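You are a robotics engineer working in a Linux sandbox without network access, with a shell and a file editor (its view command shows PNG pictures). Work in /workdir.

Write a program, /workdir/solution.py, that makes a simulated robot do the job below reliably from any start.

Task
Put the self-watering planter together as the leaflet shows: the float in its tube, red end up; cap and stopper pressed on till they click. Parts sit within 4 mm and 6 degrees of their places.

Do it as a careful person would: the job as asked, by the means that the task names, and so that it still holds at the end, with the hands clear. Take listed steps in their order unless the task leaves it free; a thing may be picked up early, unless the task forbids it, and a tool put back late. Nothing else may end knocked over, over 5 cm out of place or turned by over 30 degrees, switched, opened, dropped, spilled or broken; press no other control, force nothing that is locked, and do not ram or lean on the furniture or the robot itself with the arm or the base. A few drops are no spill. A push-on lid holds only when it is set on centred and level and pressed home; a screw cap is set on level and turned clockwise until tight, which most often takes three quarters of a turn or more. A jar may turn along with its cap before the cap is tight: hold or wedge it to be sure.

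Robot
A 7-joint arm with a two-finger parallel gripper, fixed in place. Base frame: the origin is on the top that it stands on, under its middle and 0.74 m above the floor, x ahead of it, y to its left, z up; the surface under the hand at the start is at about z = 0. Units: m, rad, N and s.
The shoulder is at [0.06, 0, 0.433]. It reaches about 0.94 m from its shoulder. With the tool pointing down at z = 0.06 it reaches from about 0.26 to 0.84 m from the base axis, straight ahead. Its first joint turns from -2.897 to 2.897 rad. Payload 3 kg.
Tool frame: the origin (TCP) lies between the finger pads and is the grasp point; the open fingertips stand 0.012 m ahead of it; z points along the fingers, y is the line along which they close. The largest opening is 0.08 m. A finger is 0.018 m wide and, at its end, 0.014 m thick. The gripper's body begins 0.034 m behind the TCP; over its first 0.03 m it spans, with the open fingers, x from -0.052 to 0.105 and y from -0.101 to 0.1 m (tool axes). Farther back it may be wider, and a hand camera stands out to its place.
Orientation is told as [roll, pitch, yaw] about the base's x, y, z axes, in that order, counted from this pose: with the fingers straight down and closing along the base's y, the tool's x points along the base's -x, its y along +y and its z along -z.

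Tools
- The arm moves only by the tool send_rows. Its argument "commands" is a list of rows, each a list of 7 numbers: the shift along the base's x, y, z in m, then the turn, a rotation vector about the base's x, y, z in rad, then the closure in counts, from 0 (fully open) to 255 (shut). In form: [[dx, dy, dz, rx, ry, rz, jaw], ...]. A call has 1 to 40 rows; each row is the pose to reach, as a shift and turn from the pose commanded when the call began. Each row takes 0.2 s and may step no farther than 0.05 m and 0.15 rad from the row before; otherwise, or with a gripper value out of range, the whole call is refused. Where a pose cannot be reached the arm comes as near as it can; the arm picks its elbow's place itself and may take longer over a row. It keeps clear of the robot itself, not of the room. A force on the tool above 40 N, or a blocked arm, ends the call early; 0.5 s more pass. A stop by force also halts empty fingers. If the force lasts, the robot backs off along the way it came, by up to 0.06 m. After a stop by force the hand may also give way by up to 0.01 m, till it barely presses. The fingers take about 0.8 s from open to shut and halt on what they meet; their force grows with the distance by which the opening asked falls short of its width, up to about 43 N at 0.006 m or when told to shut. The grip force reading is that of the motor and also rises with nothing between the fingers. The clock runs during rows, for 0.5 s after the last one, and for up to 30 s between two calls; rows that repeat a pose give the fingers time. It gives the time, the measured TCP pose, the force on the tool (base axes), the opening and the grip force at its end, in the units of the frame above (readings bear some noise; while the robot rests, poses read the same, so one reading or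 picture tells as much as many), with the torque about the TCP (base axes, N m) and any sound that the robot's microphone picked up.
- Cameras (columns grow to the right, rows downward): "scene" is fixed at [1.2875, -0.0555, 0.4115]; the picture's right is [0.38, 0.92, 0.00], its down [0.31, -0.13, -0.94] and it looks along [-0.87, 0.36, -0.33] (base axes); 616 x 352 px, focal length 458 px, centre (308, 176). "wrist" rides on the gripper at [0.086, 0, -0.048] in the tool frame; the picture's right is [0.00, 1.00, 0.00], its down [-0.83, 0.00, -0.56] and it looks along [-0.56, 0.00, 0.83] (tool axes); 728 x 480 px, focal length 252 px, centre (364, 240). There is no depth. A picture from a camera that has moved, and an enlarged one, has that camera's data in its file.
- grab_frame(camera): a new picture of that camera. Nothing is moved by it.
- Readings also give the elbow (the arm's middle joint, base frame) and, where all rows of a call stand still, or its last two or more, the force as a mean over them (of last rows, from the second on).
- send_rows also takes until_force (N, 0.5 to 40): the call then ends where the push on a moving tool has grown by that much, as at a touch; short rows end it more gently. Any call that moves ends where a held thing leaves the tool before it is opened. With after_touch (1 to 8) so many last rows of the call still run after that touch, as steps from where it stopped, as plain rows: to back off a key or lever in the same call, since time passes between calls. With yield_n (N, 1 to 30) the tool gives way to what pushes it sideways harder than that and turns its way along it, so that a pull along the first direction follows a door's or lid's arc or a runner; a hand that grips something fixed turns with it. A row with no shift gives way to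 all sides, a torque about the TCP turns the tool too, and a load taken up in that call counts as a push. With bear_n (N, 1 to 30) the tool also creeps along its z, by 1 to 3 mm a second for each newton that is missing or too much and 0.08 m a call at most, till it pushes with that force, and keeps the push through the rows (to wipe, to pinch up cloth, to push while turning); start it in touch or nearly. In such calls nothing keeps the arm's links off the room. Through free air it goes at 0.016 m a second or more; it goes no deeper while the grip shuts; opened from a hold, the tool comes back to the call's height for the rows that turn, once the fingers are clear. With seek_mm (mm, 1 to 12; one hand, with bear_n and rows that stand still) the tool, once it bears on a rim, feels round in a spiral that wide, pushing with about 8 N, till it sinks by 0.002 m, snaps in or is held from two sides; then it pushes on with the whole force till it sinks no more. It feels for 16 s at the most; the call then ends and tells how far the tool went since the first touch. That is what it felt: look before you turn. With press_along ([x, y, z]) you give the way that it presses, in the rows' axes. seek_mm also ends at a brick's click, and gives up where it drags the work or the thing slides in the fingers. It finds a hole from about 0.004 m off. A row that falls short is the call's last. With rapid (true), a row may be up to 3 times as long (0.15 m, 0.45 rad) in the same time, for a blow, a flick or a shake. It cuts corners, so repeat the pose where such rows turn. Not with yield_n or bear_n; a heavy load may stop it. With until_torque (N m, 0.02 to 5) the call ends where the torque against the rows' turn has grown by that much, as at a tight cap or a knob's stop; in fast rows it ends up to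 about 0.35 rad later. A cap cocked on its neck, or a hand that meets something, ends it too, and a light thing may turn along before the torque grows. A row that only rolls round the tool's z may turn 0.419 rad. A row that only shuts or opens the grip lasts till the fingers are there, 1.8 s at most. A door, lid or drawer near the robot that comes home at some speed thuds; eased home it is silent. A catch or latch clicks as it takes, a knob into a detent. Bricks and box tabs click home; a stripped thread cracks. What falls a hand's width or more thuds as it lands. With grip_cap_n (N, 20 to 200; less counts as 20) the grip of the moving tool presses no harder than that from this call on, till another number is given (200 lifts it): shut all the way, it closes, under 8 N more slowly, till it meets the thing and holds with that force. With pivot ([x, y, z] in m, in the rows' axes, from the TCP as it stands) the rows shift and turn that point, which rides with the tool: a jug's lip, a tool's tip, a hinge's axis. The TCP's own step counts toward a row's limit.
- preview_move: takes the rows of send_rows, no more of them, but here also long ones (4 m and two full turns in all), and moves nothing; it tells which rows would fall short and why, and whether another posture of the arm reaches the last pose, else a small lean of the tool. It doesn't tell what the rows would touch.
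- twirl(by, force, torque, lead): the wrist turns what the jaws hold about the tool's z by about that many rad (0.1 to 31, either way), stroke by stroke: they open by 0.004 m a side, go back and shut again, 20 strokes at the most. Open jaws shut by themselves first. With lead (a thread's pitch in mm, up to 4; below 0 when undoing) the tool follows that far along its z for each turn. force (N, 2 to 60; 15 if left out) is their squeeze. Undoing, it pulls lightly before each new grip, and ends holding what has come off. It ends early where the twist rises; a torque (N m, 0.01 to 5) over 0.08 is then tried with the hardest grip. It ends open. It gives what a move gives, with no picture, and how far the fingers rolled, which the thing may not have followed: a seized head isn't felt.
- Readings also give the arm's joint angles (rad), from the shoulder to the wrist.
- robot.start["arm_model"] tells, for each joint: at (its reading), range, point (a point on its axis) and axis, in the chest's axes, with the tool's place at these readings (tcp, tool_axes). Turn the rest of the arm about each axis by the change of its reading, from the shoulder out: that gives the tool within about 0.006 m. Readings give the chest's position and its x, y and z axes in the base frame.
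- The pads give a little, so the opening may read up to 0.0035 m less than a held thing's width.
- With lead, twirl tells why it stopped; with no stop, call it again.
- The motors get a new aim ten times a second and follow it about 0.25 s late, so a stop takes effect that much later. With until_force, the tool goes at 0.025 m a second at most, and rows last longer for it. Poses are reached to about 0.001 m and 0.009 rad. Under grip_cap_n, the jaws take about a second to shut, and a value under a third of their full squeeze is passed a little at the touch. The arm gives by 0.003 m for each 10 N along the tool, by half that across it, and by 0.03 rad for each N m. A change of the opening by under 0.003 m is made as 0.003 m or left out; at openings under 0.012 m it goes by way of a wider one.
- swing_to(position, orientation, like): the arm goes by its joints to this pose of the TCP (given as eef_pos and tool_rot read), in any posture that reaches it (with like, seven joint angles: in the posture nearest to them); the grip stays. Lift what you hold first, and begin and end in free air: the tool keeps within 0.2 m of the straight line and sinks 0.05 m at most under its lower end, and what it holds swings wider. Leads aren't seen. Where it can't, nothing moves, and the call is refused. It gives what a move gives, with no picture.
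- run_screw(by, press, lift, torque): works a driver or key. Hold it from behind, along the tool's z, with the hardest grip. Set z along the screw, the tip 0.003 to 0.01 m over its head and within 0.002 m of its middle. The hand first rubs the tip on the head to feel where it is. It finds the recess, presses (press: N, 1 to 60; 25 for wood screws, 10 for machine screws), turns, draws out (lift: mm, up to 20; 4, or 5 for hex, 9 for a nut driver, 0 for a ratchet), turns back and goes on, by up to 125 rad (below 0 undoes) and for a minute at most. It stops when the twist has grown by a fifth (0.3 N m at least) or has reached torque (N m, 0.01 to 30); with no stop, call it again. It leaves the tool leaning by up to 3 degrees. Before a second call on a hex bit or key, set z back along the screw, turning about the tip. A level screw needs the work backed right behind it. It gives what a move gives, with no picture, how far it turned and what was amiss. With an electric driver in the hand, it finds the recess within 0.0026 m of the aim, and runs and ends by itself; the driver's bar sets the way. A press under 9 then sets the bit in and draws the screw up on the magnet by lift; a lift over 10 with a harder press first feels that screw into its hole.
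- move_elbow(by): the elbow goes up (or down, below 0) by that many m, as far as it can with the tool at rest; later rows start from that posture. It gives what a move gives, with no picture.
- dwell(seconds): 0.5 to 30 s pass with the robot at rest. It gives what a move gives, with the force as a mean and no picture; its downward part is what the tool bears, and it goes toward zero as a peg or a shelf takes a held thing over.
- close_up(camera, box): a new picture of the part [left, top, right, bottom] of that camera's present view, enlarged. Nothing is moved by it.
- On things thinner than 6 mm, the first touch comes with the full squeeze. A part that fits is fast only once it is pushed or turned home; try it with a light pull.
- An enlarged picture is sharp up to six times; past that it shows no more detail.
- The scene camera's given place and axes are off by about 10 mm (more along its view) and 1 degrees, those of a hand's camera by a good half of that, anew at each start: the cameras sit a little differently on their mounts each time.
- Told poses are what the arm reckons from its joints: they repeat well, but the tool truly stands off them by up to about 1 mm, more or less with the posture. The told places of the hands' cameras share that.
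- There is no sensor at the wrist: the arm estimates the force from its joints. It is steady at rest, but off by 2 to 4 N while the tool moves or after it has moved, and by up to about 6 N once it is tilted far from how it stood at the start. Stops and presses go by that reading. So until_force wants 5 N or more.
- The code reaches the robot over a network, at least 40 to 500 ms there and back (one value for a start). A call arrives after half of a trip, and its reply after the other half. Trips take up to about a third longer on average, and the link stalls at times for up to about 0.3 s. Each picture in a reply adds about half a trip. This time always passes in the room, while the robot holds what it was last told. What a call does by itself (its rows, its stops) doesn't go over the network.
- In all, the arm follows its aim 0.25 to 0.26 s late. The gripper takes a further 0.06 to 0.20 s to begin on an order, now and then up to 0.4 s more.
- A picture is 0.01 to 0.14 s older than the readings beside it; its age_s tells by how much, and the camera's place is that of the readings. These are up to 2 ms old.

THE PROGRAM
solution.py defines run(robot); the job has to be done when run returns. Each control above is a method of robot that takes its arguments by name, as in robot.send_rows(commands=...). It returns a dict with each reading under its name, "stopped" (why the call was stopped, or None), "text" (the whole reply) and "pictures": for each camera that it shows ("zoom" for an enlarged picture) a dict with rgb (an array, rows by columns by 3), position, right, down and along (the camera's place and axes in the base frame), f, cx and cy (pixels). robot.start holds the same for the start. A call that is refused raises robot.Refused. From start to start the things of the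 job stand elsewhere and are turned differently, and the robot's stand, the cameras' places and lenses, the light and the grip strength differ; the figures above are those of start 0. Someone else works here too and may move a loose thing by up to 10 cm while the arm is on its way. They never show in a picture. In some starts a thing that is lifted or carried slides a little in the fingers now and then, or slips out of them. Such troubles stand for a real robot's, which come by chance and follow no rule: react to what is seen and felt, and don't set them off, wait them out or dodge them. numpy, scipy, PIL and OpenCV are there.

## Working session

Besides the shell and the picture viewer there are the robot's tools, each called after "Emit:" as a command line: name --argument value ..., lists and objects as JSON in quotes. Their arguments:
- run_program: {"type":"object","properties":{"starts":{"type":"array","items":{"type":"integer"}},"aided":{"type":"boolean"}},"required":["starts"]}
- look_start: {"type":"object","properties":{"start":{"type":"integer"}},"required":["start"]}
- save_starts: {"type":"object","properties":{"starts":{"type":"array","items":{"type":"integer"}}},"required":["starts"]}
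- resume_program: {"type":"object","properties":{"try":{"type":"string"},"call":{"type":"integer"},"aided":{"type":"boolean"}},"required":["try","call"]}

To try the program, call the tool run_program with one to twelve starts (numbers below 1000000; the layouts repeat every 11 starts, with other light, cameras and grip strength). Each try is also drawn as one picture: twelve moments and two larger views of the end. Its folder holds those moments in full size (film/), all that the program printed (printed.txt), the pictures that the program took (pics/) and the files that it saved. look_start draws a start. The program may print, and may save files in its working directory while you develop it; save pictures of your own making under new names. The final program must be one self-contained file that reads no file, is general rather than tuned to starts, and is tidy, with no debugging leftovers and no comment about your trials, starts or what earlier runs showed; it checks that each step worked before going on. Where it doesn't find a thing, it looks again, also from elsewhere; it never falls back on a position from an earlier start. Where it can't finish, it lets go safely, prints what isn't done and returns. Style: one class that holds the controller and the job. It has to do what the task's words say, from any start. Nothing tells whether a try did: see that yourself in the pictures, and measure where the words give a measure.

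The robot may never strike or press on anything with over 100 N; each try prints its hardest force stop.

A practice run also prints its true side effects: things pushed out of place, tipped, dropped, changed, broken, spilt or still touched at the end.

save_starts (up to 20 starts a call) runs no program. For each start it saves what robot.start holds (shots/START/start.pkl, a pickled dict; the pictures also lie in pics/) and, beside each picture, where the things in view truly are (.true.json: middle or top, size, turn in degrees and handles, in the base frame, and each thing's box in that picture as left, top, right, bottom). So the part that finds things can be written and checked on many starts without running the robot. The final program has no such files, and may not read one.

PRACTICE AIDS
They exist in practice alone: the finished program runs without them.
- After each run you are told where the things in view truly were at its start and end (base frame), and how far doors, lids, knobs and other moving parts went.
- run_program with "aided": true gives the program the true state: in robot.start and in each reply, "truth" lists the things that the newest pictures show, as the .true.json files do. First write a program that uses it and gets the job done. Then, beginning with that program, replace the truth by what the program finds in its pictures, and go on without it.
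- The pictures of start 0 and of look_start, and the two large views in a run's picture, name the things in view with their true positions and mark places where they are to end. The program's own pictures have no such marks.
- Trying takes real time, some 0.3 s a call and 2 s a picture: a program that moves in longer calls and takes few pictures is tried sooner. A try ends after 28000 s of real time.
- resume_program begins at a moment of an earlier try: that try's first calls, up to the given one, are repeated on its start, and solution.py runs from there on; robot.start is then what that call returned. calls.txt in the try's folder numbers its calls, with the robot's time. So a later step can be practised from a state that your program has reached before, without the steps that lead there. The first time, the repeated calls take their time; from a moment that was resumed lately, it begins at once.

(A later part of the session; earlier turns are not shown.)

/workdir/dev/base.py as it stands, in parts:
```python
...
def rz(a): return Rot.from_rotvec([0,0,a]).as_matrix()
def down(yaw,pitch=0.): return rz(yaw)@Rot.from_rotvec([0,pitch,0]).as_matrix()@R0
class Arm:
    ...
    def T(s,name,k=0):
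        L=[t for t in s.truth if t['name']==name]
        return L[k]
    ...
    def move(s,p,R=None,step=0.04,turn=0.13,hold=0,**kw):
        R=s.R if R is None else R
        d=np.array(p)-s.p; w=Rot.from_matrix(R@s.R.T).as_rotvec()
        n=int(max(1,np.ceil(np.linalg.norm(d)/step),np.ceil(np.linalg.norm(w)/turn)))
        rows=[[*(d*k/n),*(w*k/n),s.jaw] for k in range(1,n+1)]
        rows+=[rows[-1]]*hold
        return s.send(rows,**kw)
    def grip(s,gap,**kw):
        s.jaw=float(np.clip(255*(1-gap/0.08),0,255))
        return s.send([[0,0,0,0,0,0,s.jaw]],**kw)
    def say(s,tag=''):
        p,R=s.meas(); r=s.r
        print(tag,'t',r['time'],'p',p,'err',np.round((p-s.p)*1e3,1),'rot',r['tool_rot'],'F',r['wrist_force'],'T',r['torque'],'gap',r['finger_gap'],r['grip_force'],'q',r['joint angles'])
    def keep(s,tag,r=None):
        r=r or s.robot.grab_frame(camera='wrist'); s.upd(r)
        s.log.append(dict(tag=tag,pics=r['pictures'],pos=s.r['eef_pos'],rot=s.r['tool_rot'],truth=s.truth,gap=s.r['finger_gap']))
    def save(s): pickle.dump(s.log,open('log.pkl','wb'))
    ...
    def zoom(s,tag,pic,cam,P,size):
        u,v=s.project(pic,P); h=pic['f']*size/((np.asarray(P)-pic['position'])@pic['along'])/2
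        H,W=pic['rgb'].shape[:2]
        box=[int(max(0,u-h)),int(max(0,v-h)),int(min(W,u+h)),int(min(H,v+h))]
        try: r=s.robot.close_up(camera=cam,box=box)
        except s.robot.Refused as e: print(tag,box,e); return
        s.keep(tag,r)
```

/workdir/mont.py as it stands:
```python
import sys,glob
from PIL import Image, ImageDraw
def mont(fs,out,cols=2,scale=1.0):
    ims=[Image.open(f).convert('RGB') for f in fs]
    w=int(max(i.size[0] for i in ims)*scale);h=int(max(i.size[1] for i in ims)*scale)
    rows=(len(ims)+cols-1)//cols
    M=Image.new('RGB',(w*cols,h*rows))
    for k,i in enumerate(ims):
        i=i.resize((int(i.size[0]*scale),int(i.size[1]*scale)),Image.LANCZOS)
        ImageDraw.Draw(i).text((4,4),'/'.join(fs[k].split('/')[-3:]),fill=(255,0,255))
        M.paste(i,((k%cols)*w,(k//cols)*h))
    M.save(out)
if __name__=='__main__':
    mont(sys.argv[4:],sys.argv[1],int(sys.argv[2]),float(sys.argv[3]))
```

Emit:
run_program --starts '[8]' --aided true

```text
start 8: the program ran to its end; ended at 17 s after 39 calls; force stops 0; side effects: none; picture: runs/007_start8/film.png
truly, at the start (base frame, m): planter trough middle [0.016, 0.448, 0.035], turned 28.0 degrees; planter deck middle [-0.226, 0.197, 0.012], turned 66.0 degrees; gauge tube middle [0.219, 0.552, 0.061], turned 45.0 degrees; gauge float middle [0.262, 0.594, 0.053], turned 45.0 degrees; net basket middle [0.155, 0.601, 0.032], turned 45.0 degrees; seedling plug middle [0.254, 0.7, 0.056], turned 45.0 degrees; net basket middle [0.206, 0.652, 0.032], turned 45.0 degrees; seedling plug middle [0.299, 0.745, 0.056], turned 45.0 degrees; filler stopper middle [0.353, 0.686, 0.021], turned 45.0 degrees; gauge cap middle [0.307, 0.64, 0.016], turned 45.0 degrees
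truly, at the end (base frame, m): planter trough middle [0.016, 0.448, 0.035], turned 28.0 degrees; planter deck middle [-0.226, 0.197, 0.012], turned 66.0 degrees; gauge tube middle [0.219, 0.552, 0.061], turned 45.0 degrees; gauge float middle [0.262, 0.594, 0.053], turned 45.0 degrees; net basket middle [0.155, 0.601, 0.032], turned 45.0 degrees; seedling plug middle [0.254, 0.7, 0.056], turned 45.0 degrees; net basket middle [0.206, 0.652, 0.032], turned 45.0 degrees; seedling plug middle [0.299, 0.745, 0.056], turned 45.0 degrees; filler stopper middle [0.353, 0.686, 0.021], turned 45.0 degrees; gauge cap middle [0.307, 0.64, 0.016], turned 45.0 degrees; planter leaflet middle [-0.358, 0.409, 0.133], turned 52.0 degrees; yellow t-shirt middle [-0.058, 0.66, 0.032], its own corners (two of the hem, then the upper outer ends) [[0.001, 0.608, 0.001], [-0.056, 0.652, 0.001], [-0.024, 0.765, 0.001], [-0.074, 0.567, 0.001]], the middle of its top edge [-0.102, 0.735, 0.005], 20% lying open
hort: row 1, 2 (row 1: the arm would meet the robot's body; short by 0.154 m and 0.768 rad; another posture of the arm reaches the last pose)
0.066 5.4 0.2 would fall short: row 1, 2 (row 1: the arm would meet the robot's body; short by 0.165 m and 1.012 rad; no clear posture reaches the last pose from here; it does with the tool turned by [-0.157, 0.192, -0.052] rad about the base axes)
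0.066 5.4 0.5 would fall short: row 1, 2 (row 1: the arm would meet the robot's body; short by 0.175 m and 1.1 rad; another posture of the arm reaches the last pose)
0.066 5.8 0.2 would fall short: row 1, 2 (row 1: the arm would meet the robot's body; short by 0.176 m and 1.414 rad; no clear posture reaches the last pose from here; it does with the tool turned by [-0.07, 0.244, -0.035] rad about the base axes)
0.066 5.8 0.5 would fall short: row 1, 2 (row 1: the arm would meet the robot's body; short by 0.198 m and 1.466 rad; another posture of the arm reaches the last pose)
0.12 4.2 0.2 would fall short: row 1, 2 (row 1: the arm would meet the robot's body; short by 0.106 m and 0.279 rad; another posture of the arm reaches the last pose)
0.12 4.2 0.5 would fall short: row 2 (row 2: the arm would meet the robot's body; short by 0.111 m and 0.0 rad; another posture of the arm reaches the last pose)
0.12 4.6 0.2 would fall short: row 1, 2 (row 1: the arm would meet the robot's body; short by 0.109 m and 0.279 rad; another posture of the arm reaches the last pose)
0.12 4.6 0.5 every row is in reach
0.12 5.0 0.2 would fall short: row 1, 2 (row 1: the arm would meet the robot's body; short by 0.116 m and 0.628 rad; another posture of the arm reaches the last pose)
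0.12 5.0 0.5 would fall short: row 1 (row 1: the arm would meet the robot's body; short by 0.011 m and 0.07 rad; another posture of the arm reaches the last pose)
0.12 5.4 0.2 would fall short: row 1, 2 (row 1: the arm would meet the robot's body; short by 0.125 m and 1.012 rad; another posture of the arm reaches the last pose)
0.12 5.4 0.5 would fall short: row 1, 2 (row 1: the arm would meet the robot's body; short by 0.143 m and 1.1 rad; another posture of the arm reaches the last pose)
0.12 5.8 0.2 would fall short: row 1, 2 (row 1: the arm would meet the robot's body; short by 0.133 m and 1.396 rad; another posture of the arm reaches the last pose)
0.12 5.8 0.5 would fall short: row 1, 2 (row 1: the arm would meet the robot's body; short by 0.161 m and 1.466 rad; another posture of the arm reaches the last pose)
```

```bash
cd /workdir; cat runs/007*/printed.txt | sed 's/would fall short//; s/ about the base axes//; s/reaches the last pose//' | cut -c1-260; python3 mont.py v/a.png 2 1.0 $(ls runs/007*/pics/*.png | tail -4)
```

```text
 t 3.9 p [0.0997 0.4202 0.3501] err [-0.3  0.2  0.1] rot [-0.002, -0.004, 1.7] F [-0.6, 0.3, -0.1] T [0.0, -0.11, -0.06] gap 0.0799 0.2 q [1.115, -0.283, 0.365, 2.588, 0.134, 0.819, -0.325]
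 t 6.9 p [0.0998 0.4199 0.35  ] err [-0.2 -0.1  0. ] rot [-0.002, -0.003, 2.997] F [-1.7, 0.2, 0.4] T [-0.17, -0.19, -0.01] gap 0.0799 0.0 q [1.272, -0.271, 0.206, 2.588, 0.079, 0.817, -1.58]
 t 9.7 p [0.1    0.4197 0.4501] err [ 0.  -0.3  0.1] rot [0.002, -0.899, -2.688] F [-1.9, 1.2, -2.1] T [-0.3, 0.08, 0.0] gap 0.0799 0.1 q [1.283, -0.003, -0.091, 2.084, 0.565, 1.775, -2.498]
 t 12.2 p [3.000e-04 4.196e-01 3.501e-01] err [ 0.3 -0.4  0.1] rot [0.001, -0.001, -2.686] F [-0.5, -0.4, 1.4] T [0.0, -0.16, -0.02] gap 0.0799 0.0 q [1.475, -0.264, 0.239, 2.58, 0.084, 0.824, -1.948]
 t 15.4 p [-0.1202  0.3797  0.2497] err [-0.2 -0.3 -0.3] rot [0.002, -0.002, -1.879] F [-0.5, 0.0, 0.7] T [-0.07, 0.03, 0.02] gap 0.0799 0.1 q [2.155, -0.03, -0.143, 2.66, -0.009, 0.515, -2.382]
0 4.2 0.2 : row 1, 2 (row 1: the arm would meet the robot's body; short by 0.2 m and 0.279 rad; no clear posture  from here)
0 4.2 0.5 : row 1, 2 (row 1: the arm would meet the robot's body; short by 0.17 m and 0.524 rad; no clear posture  from here)
0 4.6 0.2 : row 1, 2 (row 1: the arm would meet the robot's body; short by 0.203 m and 0.279 rad; no clear posture  from here)
0 4.6 0.5 : row 1, 2 (row 1: the arm would meet the robot's body; short by 0.179 m and 0.541 rad; no clear posture  from here; it does with the tool turned by [-0.401, -0.279, 0.175] rad)
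0 5.0 0.2 : row 1, 2 (row 1: the arm would meet the robot's body; short by 0.21 m and 0.628 rad; no clear posture  from here; it does with the tool turned by [-0.244, -0.454, 0.07] rad)
0 5.0 0.5 : row 1, 2 (row 1: the arm would meet the robot's body; short by 0.197 m and 0.768 rad; no clear posture  from here; it does with the tool turned by [-0.14, -0.209, 0.087] rad)
0 5.4 0.2 : row 1, 2 (row 1: the arm would meet the robot's body; short by 0.22 m and 1.012 rad; no clear posture  from here; it does with the tool turned by [-0.035, -0.262, 0.035] rad)
0 5.4 0.5 : row 1, 2 (row 1: the arm would meet the robot's body; short by 0.222 m and 1.117 rad; no clear posture  from here; it does with the tool turned by [0.14, -0.175, 0.122] rad)
0 5.8 0.2 : row 1, 2 (row 1: the arm would meet the robot's body; short by 0.231 m and 1.414 rad; no clear posture  from here; it does with the tool turned by [0.157, -0.489, 0.07] rad)
0 5.8 0.5 : row 1, 2 (row 1: the arm would meet the robot's body; short by 0.247 m and 1.466 rad; no clear posture  from here; it does with the tool turned by [0.209, -0.105, 0.122] rad)
0.066 4.2 0.2 : row 1, 2 (row 1: the arm would meet the robot's body; short by 0.147 m and 0.279 rad; no clear posture  from here; it does with the tool turned by [-0.244, -0.07, 0.035] rad)
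0.066 4.2 0.5 : row 1, 2 (row 1: the arm would meet the robot's body; short by 0.125 m and 0.524 rad; another posture of the arm )
0.066 4.6 0.2 : row 1, 2 (row 1: the arm would meet the robot's body; short by 0.15 m and 0.279 rad; no clear posture  from here; it does with the tool turned by [-0.035, -0.262, 0.052] rad)
0.066 4.6 0.5 : row 1, 2 (row 1: the arm would meet the robot's body; short by 0.134 m and 0.524 rad; another posture of the arm )
0.066 5.0 0.2 : row 1, 2 (row 1: the arm would meet the robot's body; short by 0.157 m and 0.628 rad; no clear posture  from here; it does with the tool turned by [-0.122, -0.227, 0.035] rad)
0.066 5.0 0.5 : row 1, 2 (row 1: the arm would meet the robot's body; short by 0.154 m and 0.768 rad; another posture of the arm )
0.066 5.4 0.2 : row 1, 2 (row 1: the arm would meet the robot's body; short by 0.165 m and 1.012 rad; no clear posture  from here; it does with the tool turned by [-0.157, 0.192, -0.052] rad)
0.066 5.4 0.5 : row 1, 2 (row 1: the arm would meet the robot's body; short by 0.175 m and 1.1 rad; another posture of the arm )
0.066 5.8 0.2 : row 1, 2 (row 1: the arm would meet the robot's body; short by 0.176 m and 1.414 rad; no clear posture  from here; it does with the tool turned by [-0.07, 0.244, -0.035] rad)
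0.066 5.8 0.5 : row 1, 2 (row 1: the arm would meet the robot's body; short by 0.198 m and 1.466 rad; another posture of the arm )
0.12 4.2 0.2 : row 1, 2 (row 1: the arm would meet the robot's body; short by 0.106 m and 0.279 rad; another posture of the arm )
0.12 4.2 0.5 : row 2 (row 2: the arm would meet the robot's body; short by 0.111 m and 0.0 rad; another posture of the arm )
0.12 4.6 0.2 : row 1, 2 (row 1: the arm would meet the robot's body; short by 0.109 m and 0.279 rad; another posture of the arm )
0.12 4.6 0.5 every row is in reach
0.12 5.0 0.2 : row 1, 2 (row 1: the arm would meet the robot's body; short by 0.116 m and 0.628 rad; another posture of the arm )
0.12 5.0 0.5 : row 1 (row 1: the arm would meet the robot's body; short by 0.011 m and 0.07 rad; another posture of the arm )
0.12 5.4 0.2 : row 1, 2 (row 1: the arm would meet the robot's body; short by 0.125 m and 1.012 rad; another posture of the arm )
0.12 5.4 0.5 : row 1, 2 (row 1: the arm would meet the robot's body; short by 0.143 m and 1.1 rad; another posture of the arm )
0.12 5.8 0.2 : row 1, 2 (row 1: the arm would meet the robot's body; short by 0.133 m and 1.396 rad; another posture of the arm )
0.12 5.8 0.5 : row 1, 2 (row 1: the arm would meet the robot's body; short by 0.161 m and 1.466 rad; another posture of the arm )
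```

View /workdir/v/a.png

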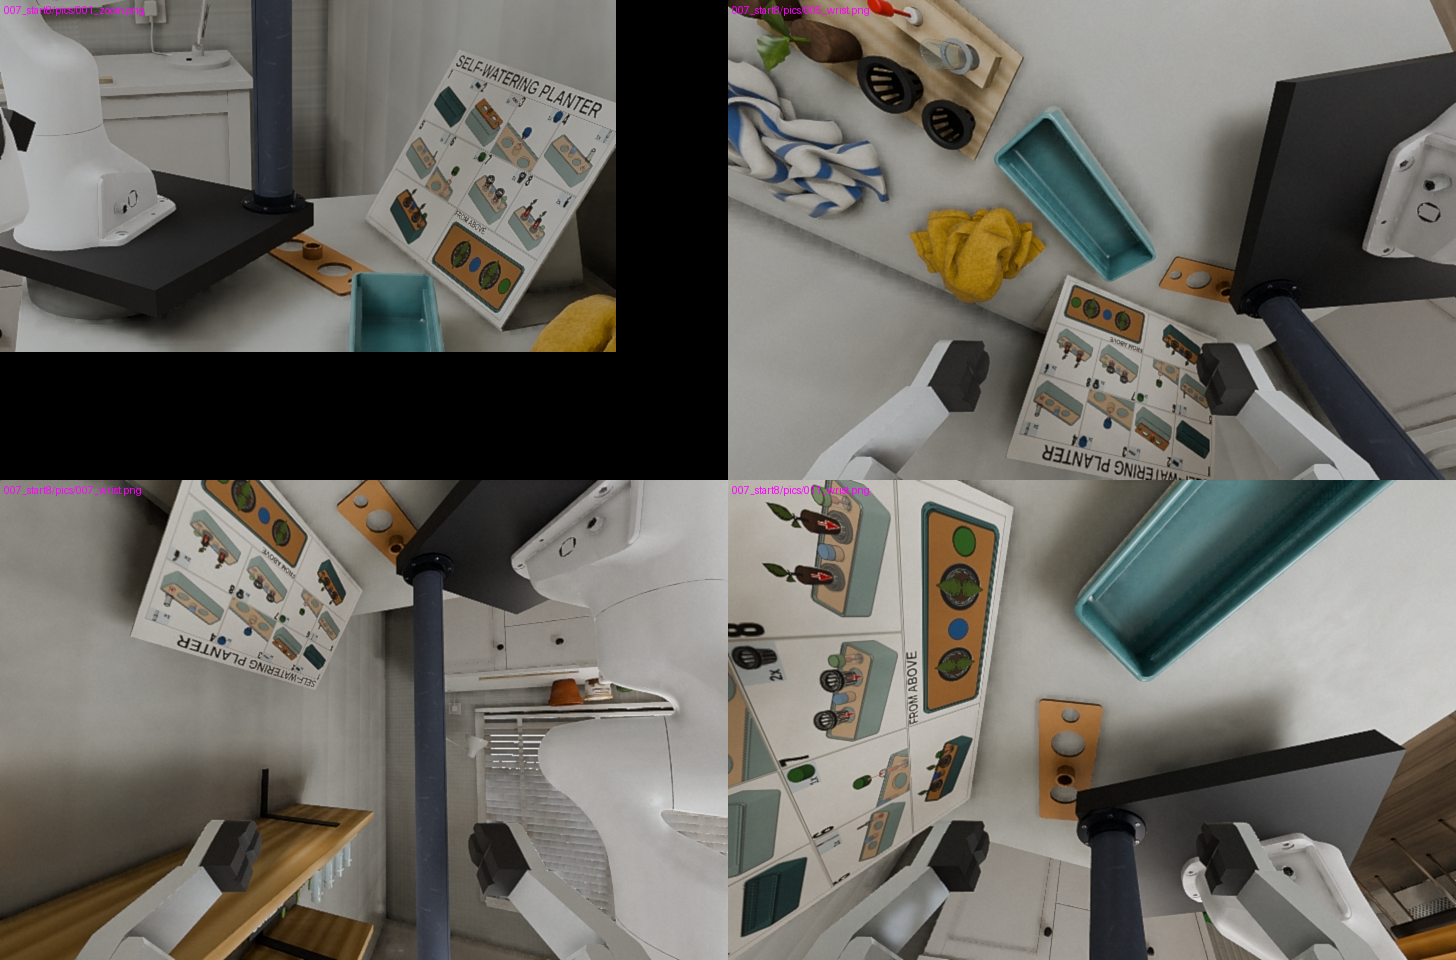

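```bash
cd /workdir; cat > dev/e5.py <<'E'
def run(robot):
    a=Arm(robot)
    def tr(*names):
        r=robot.grab_frame(camera='wrist'); a.keep('x',r)
        for t in r['truth']:
            if t['name'] in names: print('     ',t['name'],t['centre'],t['yaw'],t['tilt'],t['foot_top_z'])
    def snd():
        print('     ',[l for l in a.r['text'].split('\n') if not any(l.startswith(k) for k in('time','eef','tool_rot','wrist_f','torque','finger','grip_f','joint','elbow','chest'))])
    T0={}
    for t in a.truth: T0.setdefault(t['name'],[]).append(t)
    C=lambda n,k=0: np.array(T0[n][k]['centre'])*[1,1,0]
    Z=np.array([0,0,1.]); H=np.pi/2
    deck=C('planter deck'); dy=np.radians(T0['planter deck'][0]['yaw']); t=C('planter trough'); ty=np.radians(T0['planter trough'][0]['yaw']); ex=rz(ty)[:,0]
    sc=robot.start['pictures']['scene']
    a.move([0.25,0.33,0.25],down(2.3)); a.move(deck+[0,0.03,0.2],down(3*H,-.15)); a.grip(0.05)
    a.move(deck+0.05*Z); a.move(deck+0.0195*Z,step=.01,hold=1); a.say('pre'); a.grip(0); a.say('grip'); tr('planter deck')
    a.move(a.p+[0,0.0,0.01],step=.005); a.move(a.p+[0,0.03,0.0],step=.01); a.move(a.p+0.1*Z,step=.02,hold=2); a.say('lift'); tr('planter deck')
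    a.move(t+0.11*Z,down(3*H+ty-dy,-.15),step=.02,hold=2); a.say('over'); tr('planter deck')
    a.move(t+0.06*Z,step=.004,until_force=6); a.say('in'); snd(); tr('planter deck','planter trough')
    a.grip(0.05); a.move(a.p+0.12*Z); tr('planter deck','planter trough')
    seat=a.T('planter deck')['foot_top_z']; 
    def do(name,k,zg,yaw,op,tgt,zhover,zend,yaw2=None,pitch=0,f=6):
        c=C(name,k); a.move(np.r_[a.p[:2],0.24]); a.move(c+0.24*Z,down(yaw,pitch)); a.grip(op); a.move(c+(zg+.02)*Z); a.move(c+zg*Z,step=.01,hold=1); a.say(name+' pre'); a.grip(0); a.say('grip'); 
        a.move(c+0.24*Z,step=.02,hold=1); tr(name)
        a.move(tgt+0.24*Z,down(yaw if yaw2 is None else yaw2,pitch),step=.03); a.move(tgt+zhover*Z,step=.02,hold=2); a.say('hover'); tr(name)
        a.move(tgt+zend*Z,step=.003,until_force=f); a.say('in'); snd(); tr(name)
    def rel(name,op):
        a.grip(op); snd(); a.move(a.p+0.1*Z,step=.02); tr(name); a.zoom('z',sc,'scene',t+0.08*Z,.2)
    do('filler stopper',0,0.029,H,0.045,t,seat[1]+0.028,seat[1]+0.0,pitch=-.2)
    for f in(6,8,10):
        a.move(a.p-0.006*Z,step=.001,until_force=f); a.say('press'); snd(); tr('filler stopper')
    rel('filler stopper',0.045)
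    do('gauge tube',0,0.100,H,0.04,t+0.108*ex,seat[0]+0.105,seat[0]+0.03); rel('gauge tube',0.04)
    top=a.T('gauge tube')['foot_top_z'][1]
    do('gauge float',0,0.091,H,0.03,t+0.108*ex,top+0.09,top+0.014); rel('gauge float',0.03)
    do('gauge cap',0,0.0235,H,0.042,t+0.108*ex,top+0.022,top-0.005,pitch=-.2)
    for f in(6,8,10):
        a.move(a.p-0.006*Z,step=.001,until_force=f); a.say('press'); snd(); tr('gauge cap','gauge tube')
    rel('gauge cap',0.045)
    do('net basket',0,0.058,0,0.07,t-0.056*ex,seat[0]+0.06,seat[0]+0.01,yaw2=0.7); rel('net basket',0.064)
    do('net basket',1,0.058,0,0.07,t+0.056*ex,seat[0]+0.06,seat[0]+0.01,yaw2=0.6); rel('net basket',0.064)
    a.move([0.5,0.25,0.25],down(1.6))
    do('seedling plug',0,0.06,np.pi,0.075,t-0.056*ex,seat[0]+0.08,seat[0]+0.02,pitch=.5); rel('seedling plug',0.075)
    do('seedling plug',1,0.06,np.pi,0.075,t+0.056*ex,seat[0]+0.08,seat[0]+0.02,pitch=.5); rel('seedling plug',0.075)
    a.save()
E
cat dev/base.py dev/e5.py > solution.py
```

```text
(no output)
```

Emit:
run_program --starts '[1]' --aided true

```text
start 1: the program ran to its end; ended at 258 s after 167 calls; force stops 4, the hardest at 50 N; side effects: wp seedling0 is still touched; picture: runs/008_start1/film.png
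truly, at the start (base frame, m): planter trough middle [0.312, 0.268, 0.035], turned 1.0 degrees; planter deck middle [0.007, 0.296, 0.012], turned 24.0 degrees; gauge tube middle [0.545, 0.235, 0.061], turned 0.0 degrees; gauge float middle [0.605, 0.235, 0.053], turned 0.0 degrees; net basket middle [0.535, 0.315, 0.032], turned 0.0 degrees; seedling plug middle [0.675, 0.315, 0.056], turned 0.0 degrees; net basket middle [0.607, 0.315, 0.032], turned 0.0 degrees; seedling plug middle [0.738, 0.315, 0.056], turned 0.0 degrees; filler stopper middle [0.735, 0.235, 0.021], turned 0.0 degrees; gauge cap middle [0.67, 0.235, 0.016], turned 0.0 degrees; seedling board middle [0.635, 0.28, 0.018], turned 0.0 degrees
truly, at the end (base frame, m): planter trough middle [0.692, 0.343, 0.044], turned 0.0 degrees; planter deck middle [-0.06, 0.339, 0.012], turned 25.0 degrees; gauge tube middle [0.805, 0.362, 0.062], turned 69.0 degrees; gauge float middle [0.805, 0.361, 0.058], turned 111.0 degrees; net basket middle [0.678, 0.339, 0.038], turned 16.0 degrees; seedling plug middle [0.353, 0.232, 0.147], turned -4.0 degrees; net basket middle [0.77, 0.341, 0.038], turned 32.0 degrees; seedling plug middle [0.66, 0.239, 0.029], turned 35.0 degrees; gauge cap middle [0.8, 0.391, 0.102], turned 69.0 degrees; yellow t-shirt middle [0.426, 0.508, 0.032], its own corners (two of the hem, then the upper outer ends) [[0.431, 0.429, 0.001], [0.422, 0.501, 0.001], [0.524, 0.557, 0.001], [0.349, 0.453, 0.001]], the middle of its top edge [0.448, 0.592, 0.005], 20% lying open; seedling board middle [0.634, 0.279, 0.018], turned 0.0 degrees; planter leaflet middle [0.023, 0.537, 0.133], turned 4.0 degrees
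ce on the tool changed by as much as was asked; the commanded pose now lies on the row's line, as far along as the tool got"]
      seedling plug [0.255, 0.267, 0.058] -3.0 2 [0.009, 0.107]
      seedling plug [0.738, 0.315, 0.056] 0.0 0 [0.009, 0.104]
      ['mean force: [0.27, 1.2, 0.25]', 'stops so far: 2, the hardest at 40 N']
      seedling plug [0.255, 0.265, 0.154] -3.0 14 [0.103, 0.205]
      seedling plug [0.738, 0.315, 0.056] 0.0 0 [0.009, 0.104]
STOP stopped in row 4: the force on the tool passed its limit at 50 N (the readings are from after the stop); the commanded pose is now the measured one
STOP stopped in row 4: the force on the tool passed its limit at 49 N (the readings are from after the stop); the commanded pose is now the measured one
seedling plug pre t 237.2 p [0.753  0.3206 0.1735] err [0. 0. 0.] rot [-0.028, 0.536, 3.131] F [2.9, 2.0, 5.4] T [-0.37, 0.86, -0.1] gap 0.0458 0.0 q [0.515, 0.873, -0.124, 1.602, -0.572, 0.209, -2.147]
grip t 242.9 p [0.7535 0.32   0.1714] err [ 0.5 -0.6 -2.1] rot [-0.031, 0.546, 3.131] F [0.2, 2.5, -0.1] T [-0.27, 0.15, -0.11] gap 0.0057 42.1 q [0.524, 0.878, -0.14, 1.604, -0.579, 0.188, -2.133]
      seedling plug [0.724, 0.315, 0.221] -5.0 28 [0.167, 0.275]
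      seedling plug [0.66, 0.239, 0.029] 35.0 84 [-0.012, 0.07]
hover t 251.0 p [0.3678 0.2691 0.0782] err [-0.2  0.1 -1.8] rot [-0.005, 0.51, 3.136] F [1.0, 1.1, -0.4] T [-0.06, 0.1, -0.05] gap 0.005 42.0 q [1.161, 0.583, -0.389, 2.402, -2.295, 0.225, 0.005]
      seedling plug [0.353, 0.267, 0.062] -5.0 30 [0.008, 0.116]
      seedling plug [0.66, 0.239, 0.029] 35.0 84 [-0.012, 0.07]
STOP stopped in row 7: the force on the tool changed by as much as was asked; the commanded pose now lies on the row's line, as far along as the tool got
in t 253.5 p [0.3675 0.2687 0.0635] err [0. 0. 0.] rot [-0.005, 0.51, 3.136] F [1.3, 0.2, 0.9] T [-0.11, 0.15, 0.04] gap 0.0049 41.7 q [1.127, 0.623, -0.349, 2.379, -2.32, 0.246, 0.04]
      ['stops so far: 4, the hardest at 50 N', "stopped in row 7: the force on the tool changed by as much as was asked; the commanded pose now lies on the row's line, as far along as the tool got"]
      seedling plug [0.353, 0.267, 0.047] -4.0 31 [-0.007, 0.101]
      seedling plug [0.66, 0.239, 0.029] 35.0 84 [-0.012, 0.07]
      ['mean force: [1.52, 0.17, 0.63]', 'stops so far: 4, the hardest at 50 N']
      seedling plug [0.353, 0.232, 0.147] -4.0 31 [0.093, 0.201]
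      seedling plug [0.66, 0.239, 0.029] 35.0 84 [-0.012, 0.07]
```

```bash
cd /workdir; cat runs/008*/printed.txt | sed 's/ q \[.*//' | cut -c1-260
```

```text
pre t 13.3 p [0.0069 0.2959 0.0198] err [-0.1 -0.1  0.3] rot [-0.002, -0.152, -1.571] F [0.3, 2.1, -0.2] T [-0.22, 0.08, 0.15] gap 0.05 0.0
grip t 14.7 p [0.0069 0.2959 0.0197] err [-0.1 -0.1  0.2] rot [-0.002, -0.152, -1.571] F [0.4, 2.2, -0.3] T [-0.24, 0.1, 0.13] gap 0.0 29.8
      planter deck [-0.06, 0.339, 0.012] 25.0 0 [0.0, 0.024]
lift t 19.6 p [0.0074 0.3265 0.1293] err [ 0.4  0.5 -0.2] rot [-0.002, -0.152, -1.571] F [1.5, 1.1, -1.0] T [-0.17, 0.11, -0.16] gap 0.0 30.6
      planter deck [-0.06, 0.339, 0.012] 25.0 0 [0.0, 0.024]
over t 24.2 p [0.3119 0.2682 0.1101] err [-0.1  0.2  0.1] rot [-0.002, -0.154, -1.969] F [-0.4, 0.6, -0.4] T [-0.25, -0.01, 0.0] gap 0.0 29.6
      planter deck [-0.06, 0.339, 0.012] 25.0 0 [0.0, 0.024]
in t 27.9 p [0.3118 0.2676 0.0604] err [-0.2 -0.4  0.4] rot [-0.002, -0.154, -1.969] F [0.5, 1.4, -1.4] T [-0.1, 0.16, 0.07] gap 0.0 29.7
      []
      planter trough [0.312, 0.268, 0.035] 1.0 0 [0.0, 0.07]
      planter deck [-0.06, 0.339, 0.012] 25.0 0 [0.0, 0.024]
      planter trough [0.312, 0.268, 0.035] 1.0 0 [0.0, 0.07]
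      planter deck [-0.06, 0.339, 0.012] 25.0 0 [0.0, 0.024]
filler stopper pre t 41.7 p [0.7348 0.2354 0.0291] err [-0.2  0.4  0.1] rot [0.0, -0.201, 1.571] F [0.7, 1.8, 0.2] T [-0.17, 0.09, 0.07] gap 0.0454 0.0
grip t 43.0 p [0.7348 0.2355 0.0291] err [-0.2  0.5  0.1] rot [0.0, -0.202, 1.571] F [0.5, 2.0, 0.0] T [-0.19, 0.1, 0.07] gap 0.0294 42.2
      filler stopper [0.735, 0.234, 0.232] 0.0 1 [0.22, 0.244]
hover t 53.4 p [0.312  0.2686 0.0525] err [0.  0.6 0.5] rot [0.0, -0.202, 1.571] F [-0.5, -0.2, 0.1] T [-0.06, -0.03, 0.05] gap 0.0294 41.9
      filler stopper [0.312, 0.267, 0.045] 0.0 1 [0.032, 0.057]
STOP stopped in row 10: the force on the tool changed by as much as was asked; the commanded pose now lies on the row's line, as far along as the tool got
in t 56.7 p [0.3122 0.2685 0.0258] err [0. 0. 0.] rot [0.0, -0.202, 1.571] F [-0.1, 1.9, 1.6] T [-0.12, 0.01, 0.06] gap 0.0294 41.8
      ["stopped in row 10: the force on the tool changed by as much as was asked; the commanded pose now lies on the row's line, as far along as the tool got"]
      filler stopper [0.312, 0.267, 0.018] 0.0 1 [0.006, 0.031]
STOP stopped in row 4: the force on the tool changed by as much as was asked; the commanded pose now lies on the row's line, as far along as the tool got
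press t 58.6 p [0.3122 0.2683 0.0259] err [0. 0. 0.] rot [0.0, -0.202, 1.571] F [-0.1, 1.2, 1.1] T [-0.06, 0.04, 0.04] gap 0.0294 42.2
      ["stopped in row 4: the force on the tool changed by as much as was asked; the commanded pose now lies on the row's line, as far along as the tool got"]
      filler stopper [0.312, 0.267, 0.018] 0.0 1 [0.006, 0.031]
STOP stopped in row 5: the force on the tool changed by as much as was asked; the commanded pose now lies on the row's line, as far along as the tool got
press t 60.6 p [0.3123 0.2684 0.0258] err [0. 0. 0.] rot [0.0, -0.202, 1.571] F [0.2, 1.3, 1.4] T [-0.09, 0.09, 0.11] gap 0.0294 41.8
      ["stopped in row 5: the force on the tool changed by as much as was asked; the commanded pose now lies on the row's line, as far along as the tool got"]
      filler stopper [0.312, 0.267, 0.018] 0.0 1 [0.006, 0.031]
STOP stopped in row 6: the force on the tool changed by as much as was asked; the commanded pose now lies on the row's line, as far along as the tool got
press t 63.0 p [0.3124 0.2683 0.0258] err [0. 0. 0.] rot [0.0, -0.202, 1.571] F [-0.3, 1.1, 1.5] T [-0.04, 0.01, 0.14] gap 0.0294 41.8
      ["stopped in row 6: the force on the tool changed by as much as was asked; the commanded pose now lies on the row's line, as far along as the tool got"]
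      filler stopper [0.312, 0.267, 0.018] 0.0 1 [0.006, 0.031]
      ['mean force: [0.07, 1.23, 0.15]']
      filler stopper [0.312, 0.267, 0.018] 0.0 0 [0.006, 0.03]
gauge tube pre t 74.4 p [0.5446 0.2348 0.0994] err [-0.4 -0.2 -0.6] rot [0.002, 0.003, 1.574] F [0.2, 1.3, 0.5] T [-0.07, 0.02, 0.17] gap 0.0405 0.0
grip t 75.8 p [0.5446 0.2349 0.0995] err [-0.4 -0.1 -0.5] rot [0.002, 0.003, 1.574] F [0.3, 1.4, 0.7] T [-0.07, 0.05, 0.17] gap 0.0225 42.2
      gauge tube [0.545, 0.235, 0.201] 0.0 0 [0.149, 0.253]
hover t 82.7 p [0.4197 0.2693 0.1047] err [-0.3 -0.6 -0.3] rot [0.002, 0.003, 1.574] F [-0.4, 1.1, -0.6] T [-0.16, 0.03, 0.0] gap 0.0225 41.8
      gauge tube [0.419, 0.269, 0.066] 0.0 0 [0.014, 0.118]
STOP stopped in row 5: the force on the tool changed by as much as was asked; the commanded pose now lies on the row's line, as far along as the tool got
in t 84.8 p [0.4193 0.2697 0.0965] err [0. 0. 0.] rot [0.002, 0.003, 1.574] F [0.9, 1.0, 2.6] T [0.0, 0.02, 0.1] gap 0.0225 41.8
      ["stopped in row 5: the force on the tool changed by as much as was asked; the commanded pose now lies on the row's line, as far along as the tool got"]
      gauge tube [0.419, 0.27, 0.058] 0.0 0 [0.006, 0.11]
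      ['mean force: [0.88, 0.91, 2.29]']
      gauge tube [0.42, 0.27, 0.058] 0.0 0 [0.006, 0.11]
gauge float pre t 97.3 p [0.6051 0.2349 0.0909] err [ 0.1 -0.1 -0.1] rot [-0.004, -0.002, 1.566] F [1.7, 1.3, -1.2] T [-0.08, 0.18, 0.18] gap 0.0305 0.0
grip t 98.6 p [0.6052 0.2349 0.091 ] err [ 0.2 -0.1  0. ] rot [-0.004, -0.002, 1.566] F [1.6, 1.1, -0.8] T [-0.06, 0.18, 0.19] gap 0.0109 41.7
      gauge float [0.605, 0.235, 0.202] 0.0 0 [0.158, 0.246]
hover t 105.1 p [0.4203 0.2698 0.1998] err [ 0.3 -0.1 -0.2] rot [-0.004, -0.002, 1.566] F [0.2, 1.2, -0.6] T [-0.1, 0.06, 0.03] gap 0.0108 41.4
      gauge float [0.42, 0.269, 0.162] 0.0 0 [0.118, 0.206]
in t 111.4 p [0.4205 0.2701 0.1236] err [ 0.5  0.2 -0.4] rot [-0.005, -0.002, 1.566] F [0.9, 1.1, -0.8] T [-0.03, 0.1, 0.11] gap 0.0108 42.0
      []
      gauge float [0.42, 0.27, 0.086] 0.0 0 [0.042, 0.13]
      ['mean force: [1.19, 1.07, -0.72]']
      gauge float [0.421, 0.269, 0.054] 0.0 0 [0.01, 0.098]
gauge cap pre t 122.7 p [0.6708 0.235  0.0243] err [0.8 0.  0.8] rot [-0.005, -0.199, 1.572] F [4.3, -0.5, 4.0] T [-0.11, 0.32, 0.21] gap 0.0416 0.0
grip t 123.9 p [0.67   0.2352 0.0231] err [ 0.   0.2 -0.4] rot [0.0, -0.199, 1.567] F [1.4, 0.6, 2.1] T [-0.07, 0.13, -0.06] gap 0.0295 41.7
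      gauge cap [0.67, 0.234, 0.232] 0.0 0 [0.225, 0.239]
hover t 132.2 p [0.4201 0.2702 0.1319] err [ 0.1  0.3 -0.1] rot [0.0, -0.199, 1.567] F [1.5, -0.3, 0.8] T [0.09, 0.15, 0.02] gap 0.0295 42.4
      gauge cap [0.42, 0.27, 0.125] 0.0 0 [0.118, 0.132]
STOP stopped in row 9: the force on the tool changed by as much as was asked; the commanded pose now lies on the row's line, as far along as the tool got
in t 135.0 p [0.4209 0.27   0.1149] err [0. 0. 0.] rot [-0.002, -0.199, 1.567] F [1.0, 2.6, 1.1] T [-0.26, 0.18, 0.05] gap 0.0295 41.6
      ['heard: snap', "stopped in row 9: the force on the tool changed by as much as was asked; the commanded pose now lies on the row's line, as far along as the tool got"]
      gauge cap [0.421, 0.27, 0.108] 0.0 0 [0.101, 0.115]
STOP stopped in row 5: the force on the tool changed by as much as was asked; the commanded pose now lies on the row's line, as far along as the tool got
press t 137.1 p [0.4207 0.2702 0.1143] err [0. 0. 0.] rot [-0.002, -0.199, 1.567] F [0.7, 1.7, 1.3] T [-0.11, 0.16, 0.11] gap 0.0295 42.0
      ["stopped in row 5: the force on the tool changed by as much as was asked; the commanded pose now lies on the row's line, as far along as the tool got"]
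      gauge tube [0.42, 0.269, 0.058] 0.0 0 [0.006, 0.11]
      gauge cap [0.42, 0.269, 0.107] 0.0 0 [0.1, 0.114]
STOP stopped in row 5: the force on the tool changed by as much as was asked; the commanded pose now lies on the row's line, as far along as the tool got
press t 139.2 p [0.4209 0.2705 0.1142] err [0. 0. 0.] rot [-0.002, -0.199, 1.567] F [1.0, 1.7, 1.4] T [-0.1, 0.13, 0.01] gap 0.0295 42.2
      ["stopped in row 5: the force on the tool changed by as much as was asked; the commanded pose now lies on the row's line, as far along as the tool got"]
      gauge tube [0.421, 0.27, 0.058] 0.0 0 [0.006, 0.11]
      gauge cap [0.421, 0.27, 0.107] 0.0 0 [0.1, 0.114]
STOP stopped in row 5: the force on the tool changed by as much as was asked; the commanded pose now lies on the row's line, as far along as the tool got
press t 141.3 p [0.421  0.2705 0.1142] err [0. 0. 0.] rot [-0.002, -0.199, 1.567] F [0.7, 1.0, 1.5] T [0.01, 0.03, 0.07] gap 0.0295 42.0
      ["stopped in row 5: the force on the tool changed by as much as was asked; the commanded pose now lies on the row's line, as far along as the tool got"]
      gauge tube [0.421, 0.27, 0.058] 0.0 0 [0.006, 0.11]
      gauge cap [0.421, 0.27, 0.107] 0.0 0 [0.1, 0.114]
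      ['mean force: [0.58, 0.92, 0.35]']
      gauge cap [0.421, 0.27, 0.107] 0.0 0 [0.1, 0.114]
net basket pre t 154.6 p [0.5342 0.3145 0.0583] err [-0.8 -0.5  0.3] rot [0.002, -0.002, 0.0] F [0.1, 0.7, -0.1] T [-0.08, -0.03, 0.05] gap 0.0694 0.1
grip t 156.4 p [0.5341 0.3145 0.0582] err [-0.9 -0.5  0.2] rot [0.002, -0.002, 0.0] F [0.1, 0.9, 0.0] T [-0.08, -0.01, 0.05] gap 0.057 42.1
      net basket [0.535, 0.315, 0.213] 0.0 0 [0.19, 0.236]
      net basket [0.607, 0.315, 0.032] 0.0 0 [0.009, 0.055]
STOP stopped in row 10: the force on the tool passed its limit at 40 N (the readings are from after the stop); the commanded pose is now the measured one
hover t 165.1 p [0.2556 0.2669 0.0705] err [0. 0. 0.] rot [0.0, -0.002, 0.696] F [0.7, 2.8, 4.4] T [-0.3, 0.13, -0.01] gap 0.057 41.4
      net basket [0.256, 0.268, 0.044] 40.0 0 [0.021, 0.068]
      net basket [0.607, 0.315, 0.032] 0.0 0 [0.009, 0.055]
STOP stopped in row 2: the force on the tool changed by as much as was asked; the commanded pose now lies on the row's line, as far along as the tool got
in t 166.6 p [0.2556 0.2669 0.0705] err [0. 0. 0.] rot [0.0, 0.0, 0.696] F [1.2, 3.2, 2.8] T [-0.28, 0.15, 0.06] gap 0.057 41.9
      ['stops so far: 1, the hardest at 40 N', "stopped in row 2: the force on the tool changed by as much as was asked; the commanded pose now lies on the row's line, as far along as the tool got"]
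      net basket [0.256, 0.267, 0.044] 40.0 0 [0.021, 0.068]
      net basket [0.607, 0.315, 0.032] 0.0 0 [0.009, 0.055]
      ['mean force: [1.2, 3.42, 1.6]', 'stops so far: 1, the hardest at 40 N']
      net basket [0.256, 0.267, 0.029] 40.0 0 [0.006, 0.052]
      net basket [0.607, 0.315, 0.032] 0.0 0 [0.009, 0.055]
net basket pre t 178.7 p [0.6063 0.3151 0.0577] err [-0.7  0.1 -0.3] rot [-0.003, 0.005, 0.002] F [1.7, 0.7, 0.1] T [-0.03, 0.05, 0.04] gap 0.07 0.0
grip t 180.5 p [0.6064 0.3151 0.058 ] err [-0.6  0.1  0. ] rot [-0.003, 0.004, 0.002] F [1.8, 0.8, 0.5] T [-0.1, 0.06, 0.04] gap 0.057 41.7
      net basket [0.256, 0.267, 0.029] 40.0 0 [0.006, 0.052]
      net basket [0.607, 0.316, 0.214] 0.0 0 [0.191, 0.237]
STOP stopped in row 10: the force on the tool passed its limit at 40 N (the readings are from after the stop); the commanded pose is now the measured one
hover t 189.0 p [0.3686 0.2697 0.0704] err [0. 0. 0.] rot [0.0, 0.0, 0.601] F [1.5, -0.2, 4.0] T [-0.02, 0.21, 0.02] gap 0.057 41.8
      net basket [0.256, 0.267, 0.029] 40.0 0 [0.006, 0.052]
      net basket [0.369, 0.271, 0.045] 34.0 1 [0.021, 0.068]
STOP stopped in row 2: the force on the tool changed by as much as was asked; the commanded pose now lies on the row's line, as far along as the tool got
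in t 190.6 p [0.3687 0.2697 0.0705] err [0. 0. 0.] rot [0.0, 0.0, 0.601] F [2.5, 0.2, 1.3] T [-0.06, 0.29, -0.01] gap 0.057 42.0
      ['stops so far: 2, the hardest at 40 N', "stopped in row 2: the force on the tool changed by as much as was asked; the commanded pose now lies on the row's line, as far along as the tool got"]
      net basket [0.256, 0.267, 0.029] 40.0 0 [0.006, 0.052]
      net basket [0.369, 0.271, 0.045] 34.0 1 [0.021, 0.068]
      ['mean force: [2.0, -0.44, -0.55]', 'stops so far: 2, the hardest at 40 N']
      net basket [0.256, 0.268, 0.029] 40.0 0 [0.006, 0.052]
      net basket [0.369, 0.271, 0.029] 34.0 0 [0.006, 0.052]
seedling plug pre t 206.1 p [0.6759 0.3182 0.0684] err [0.9 3.2 8.4] rot [-0.016, 0.506, 3.142] F [-0.7, 2.2, 15.7] T [0.08, 0.06, 0.04] gap 0.0753 0.1
grip t 208.0 p [0.6764 0.3165 0.0683] err [1.4 1.5 8.3] rot [-0.012, 0.509, 3.136] F [0.1, 0.2, 14.1] T [-0.04, 0.16, 0.03] gap 0.0337 41.7
      seedling plug [0.674, 0.315, 0.228] -3.0 2 [0.179, 0.277]
      seedling plug [0.738, 0.315, 0.056] 0.0 0 [0.009, 0.104]
hover t 218.1 p [0.2554 0.2665 0.0797] err [-0.6 -0.5 -0.3] rot [-0.004, 0.503, 3.14] F [1.2, 0.3, -0.2] T [0.04, 0.13, 0.03] gap 0.0337 41.6
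      seedling plug [0.255, 0.267, 0.068] -3.0 2 [0.02, 0.117]
      seedling plug [0.738, 0.315, 0.056] 0.0 0 [0.009, 0.104]
STOP stopped in row 6: the force on the tool changed by as much as was asked; the commanded pose now lies on the row's line, as far along as the tool got
in t 220.3 p [0.2555 0.267  0.0695] err [0. 0. 0.] rot [-0.004, 0.503, 3.14] F [0.3, 1.4, 1.1] T [-0.11, -0.02, 0.04] gap 0.0337 41.4
      ['stops so far: 2, the hardest at 40 N', "stopped in row 6: the force on the tool changed by as much as was asked; the commanded pose now lies on the row's line, as far along as the tool got"]
      seedling plug [0.255, 0.267, 0.058] -3.0 2 [0.009, 0.107]
      seedling plug [0.738, 0.315, 0.056] 0.0 0 [0.009, 0.104]
      ['mean force: [0.27, 1.2, 0.25]', 'stops so far: 2, the hardest at 40 N']
      seedling plug [0.255, 0.265, 0.154] -3.0 14 [0.103, 0.205]
      seedling plug [0.738, 0.315, 0.056] 0.0 0 [0.009, 0.104]
STOP stopped in row 4: the force on the tool passed its limit at 50 N (the readings are from after the stop); the commanded pose is now the measured one
STOP stopped in row 4: the force on the tool passed its limit at 49 N (the readings are from after the stop); the commanded pose is now the measured one
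seedling plug pre t 237.2 p [0.753  0.3206 0.1735] err [0. 0. 0.] rot [-0.028, 0.536, 3.131] F [2.9, 2.0, 5.4] T [-0.37, 0.86, -0.1] gap 0.0458 0.0
grip t 242.9 p [0.7535 0.32   0.1714] err [ 0.5 -0.6 -2.1] rot [-0.031, 0.546, 3.131] F [0.2, 2.5, -0.1] T [-0.27, 0.15, -0.11] gap 0.0057 42.1
      seedling plug [0.724, 0.315, 0.221] -5.0 28 [0.167, 0.275]
      seedling plug [0.66, 0.239, 0.029] 35.0 84 [-0.012, 0.07]
hover t 251.0 p [0.3678 0.2691 0.0782] err [-0.2  0.1 -1.8] rot [-0.005, 0.51, 3.136] F [1.0, 1.1, -0.4] T [-0.06, 0.1, -0.05] gap 0.005 42.0
      seedling plug [0.353, 0.267, 0.062] -5.0 30 [0.008, 0.116]
      seedling plug [0.66, 0.239, 0.029] 35.0 84 [-0.012, 0.07]
STOP stopped in row 7: the force on the tool changed by as much as was asked; the commanded pose now lies on the row's line, as far along as the tool got
in t 253.5 p [0.3675 0.2687 0.0635] err [0. 0. 0.] rot [-0.005, 0.51, 3.136] F [1.3, 0.2, 0.9] T [-0.11, 0.15, 0.04] gap 0.0049 41.7
      ['stops so far: 4, the hardest at 50 N', "stopped in row 7: the force on the tool changed by as much as was asked; the commanded pose now lies on the row's line, as far along as the tool got"]
      seedling plug [0.353, 0.267, 0.047] -4.0 31 [-0.007, 0.101]
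      seedling plug [0.66, 0.239, 0.029] 35.0 84 [-0.012, 0.07]
      ['mean force: [1.52, 0.17, 0.63]', 'stops so far: 4, the hardest at 50 N']
      seedling plug [0.353, 0.232, 0.147] -4.0 31 [0.093, 0.201]
      seedling plug [0.66, 0.239, 0.029] 35.0 84 [-0.012, 0.07]
```

```bash
cd /workdir; ls runs/008*/pics/*.png | tail -16 | tr '\n' ' '; python3 mont.py v/a.png 3 0.8 $(ls runs/008*/pics/*.png | tail -11 | head -6)
```

```text
runs/008_start1/pics/139_zoom.png runs/008_start1/pics/148_wrist.png runs/008_start1/pics/152_wrist.png runs/008_start1/pics/154_wrist.png runs/008_start1/pics/157_wrist.png runs/008_start1/pics/158_zoom.png runs/008_start1/pics/168_wrist.png runs/008_start1/pics/172_wrist.png runs/008_start1/pics/174_wrist.png runs/008_start1/pics/178_wrist.png runs/008_start1/pics/179_zoom.png runs/008_start1/pics/188_wrist.png runs/008_start1/pics/191_wrist.png runs/008_start1/pics/193_wrist.png runs/008_start1/pics/197_wrist.png runs/008_start1/pics/198_zoom.png 
```

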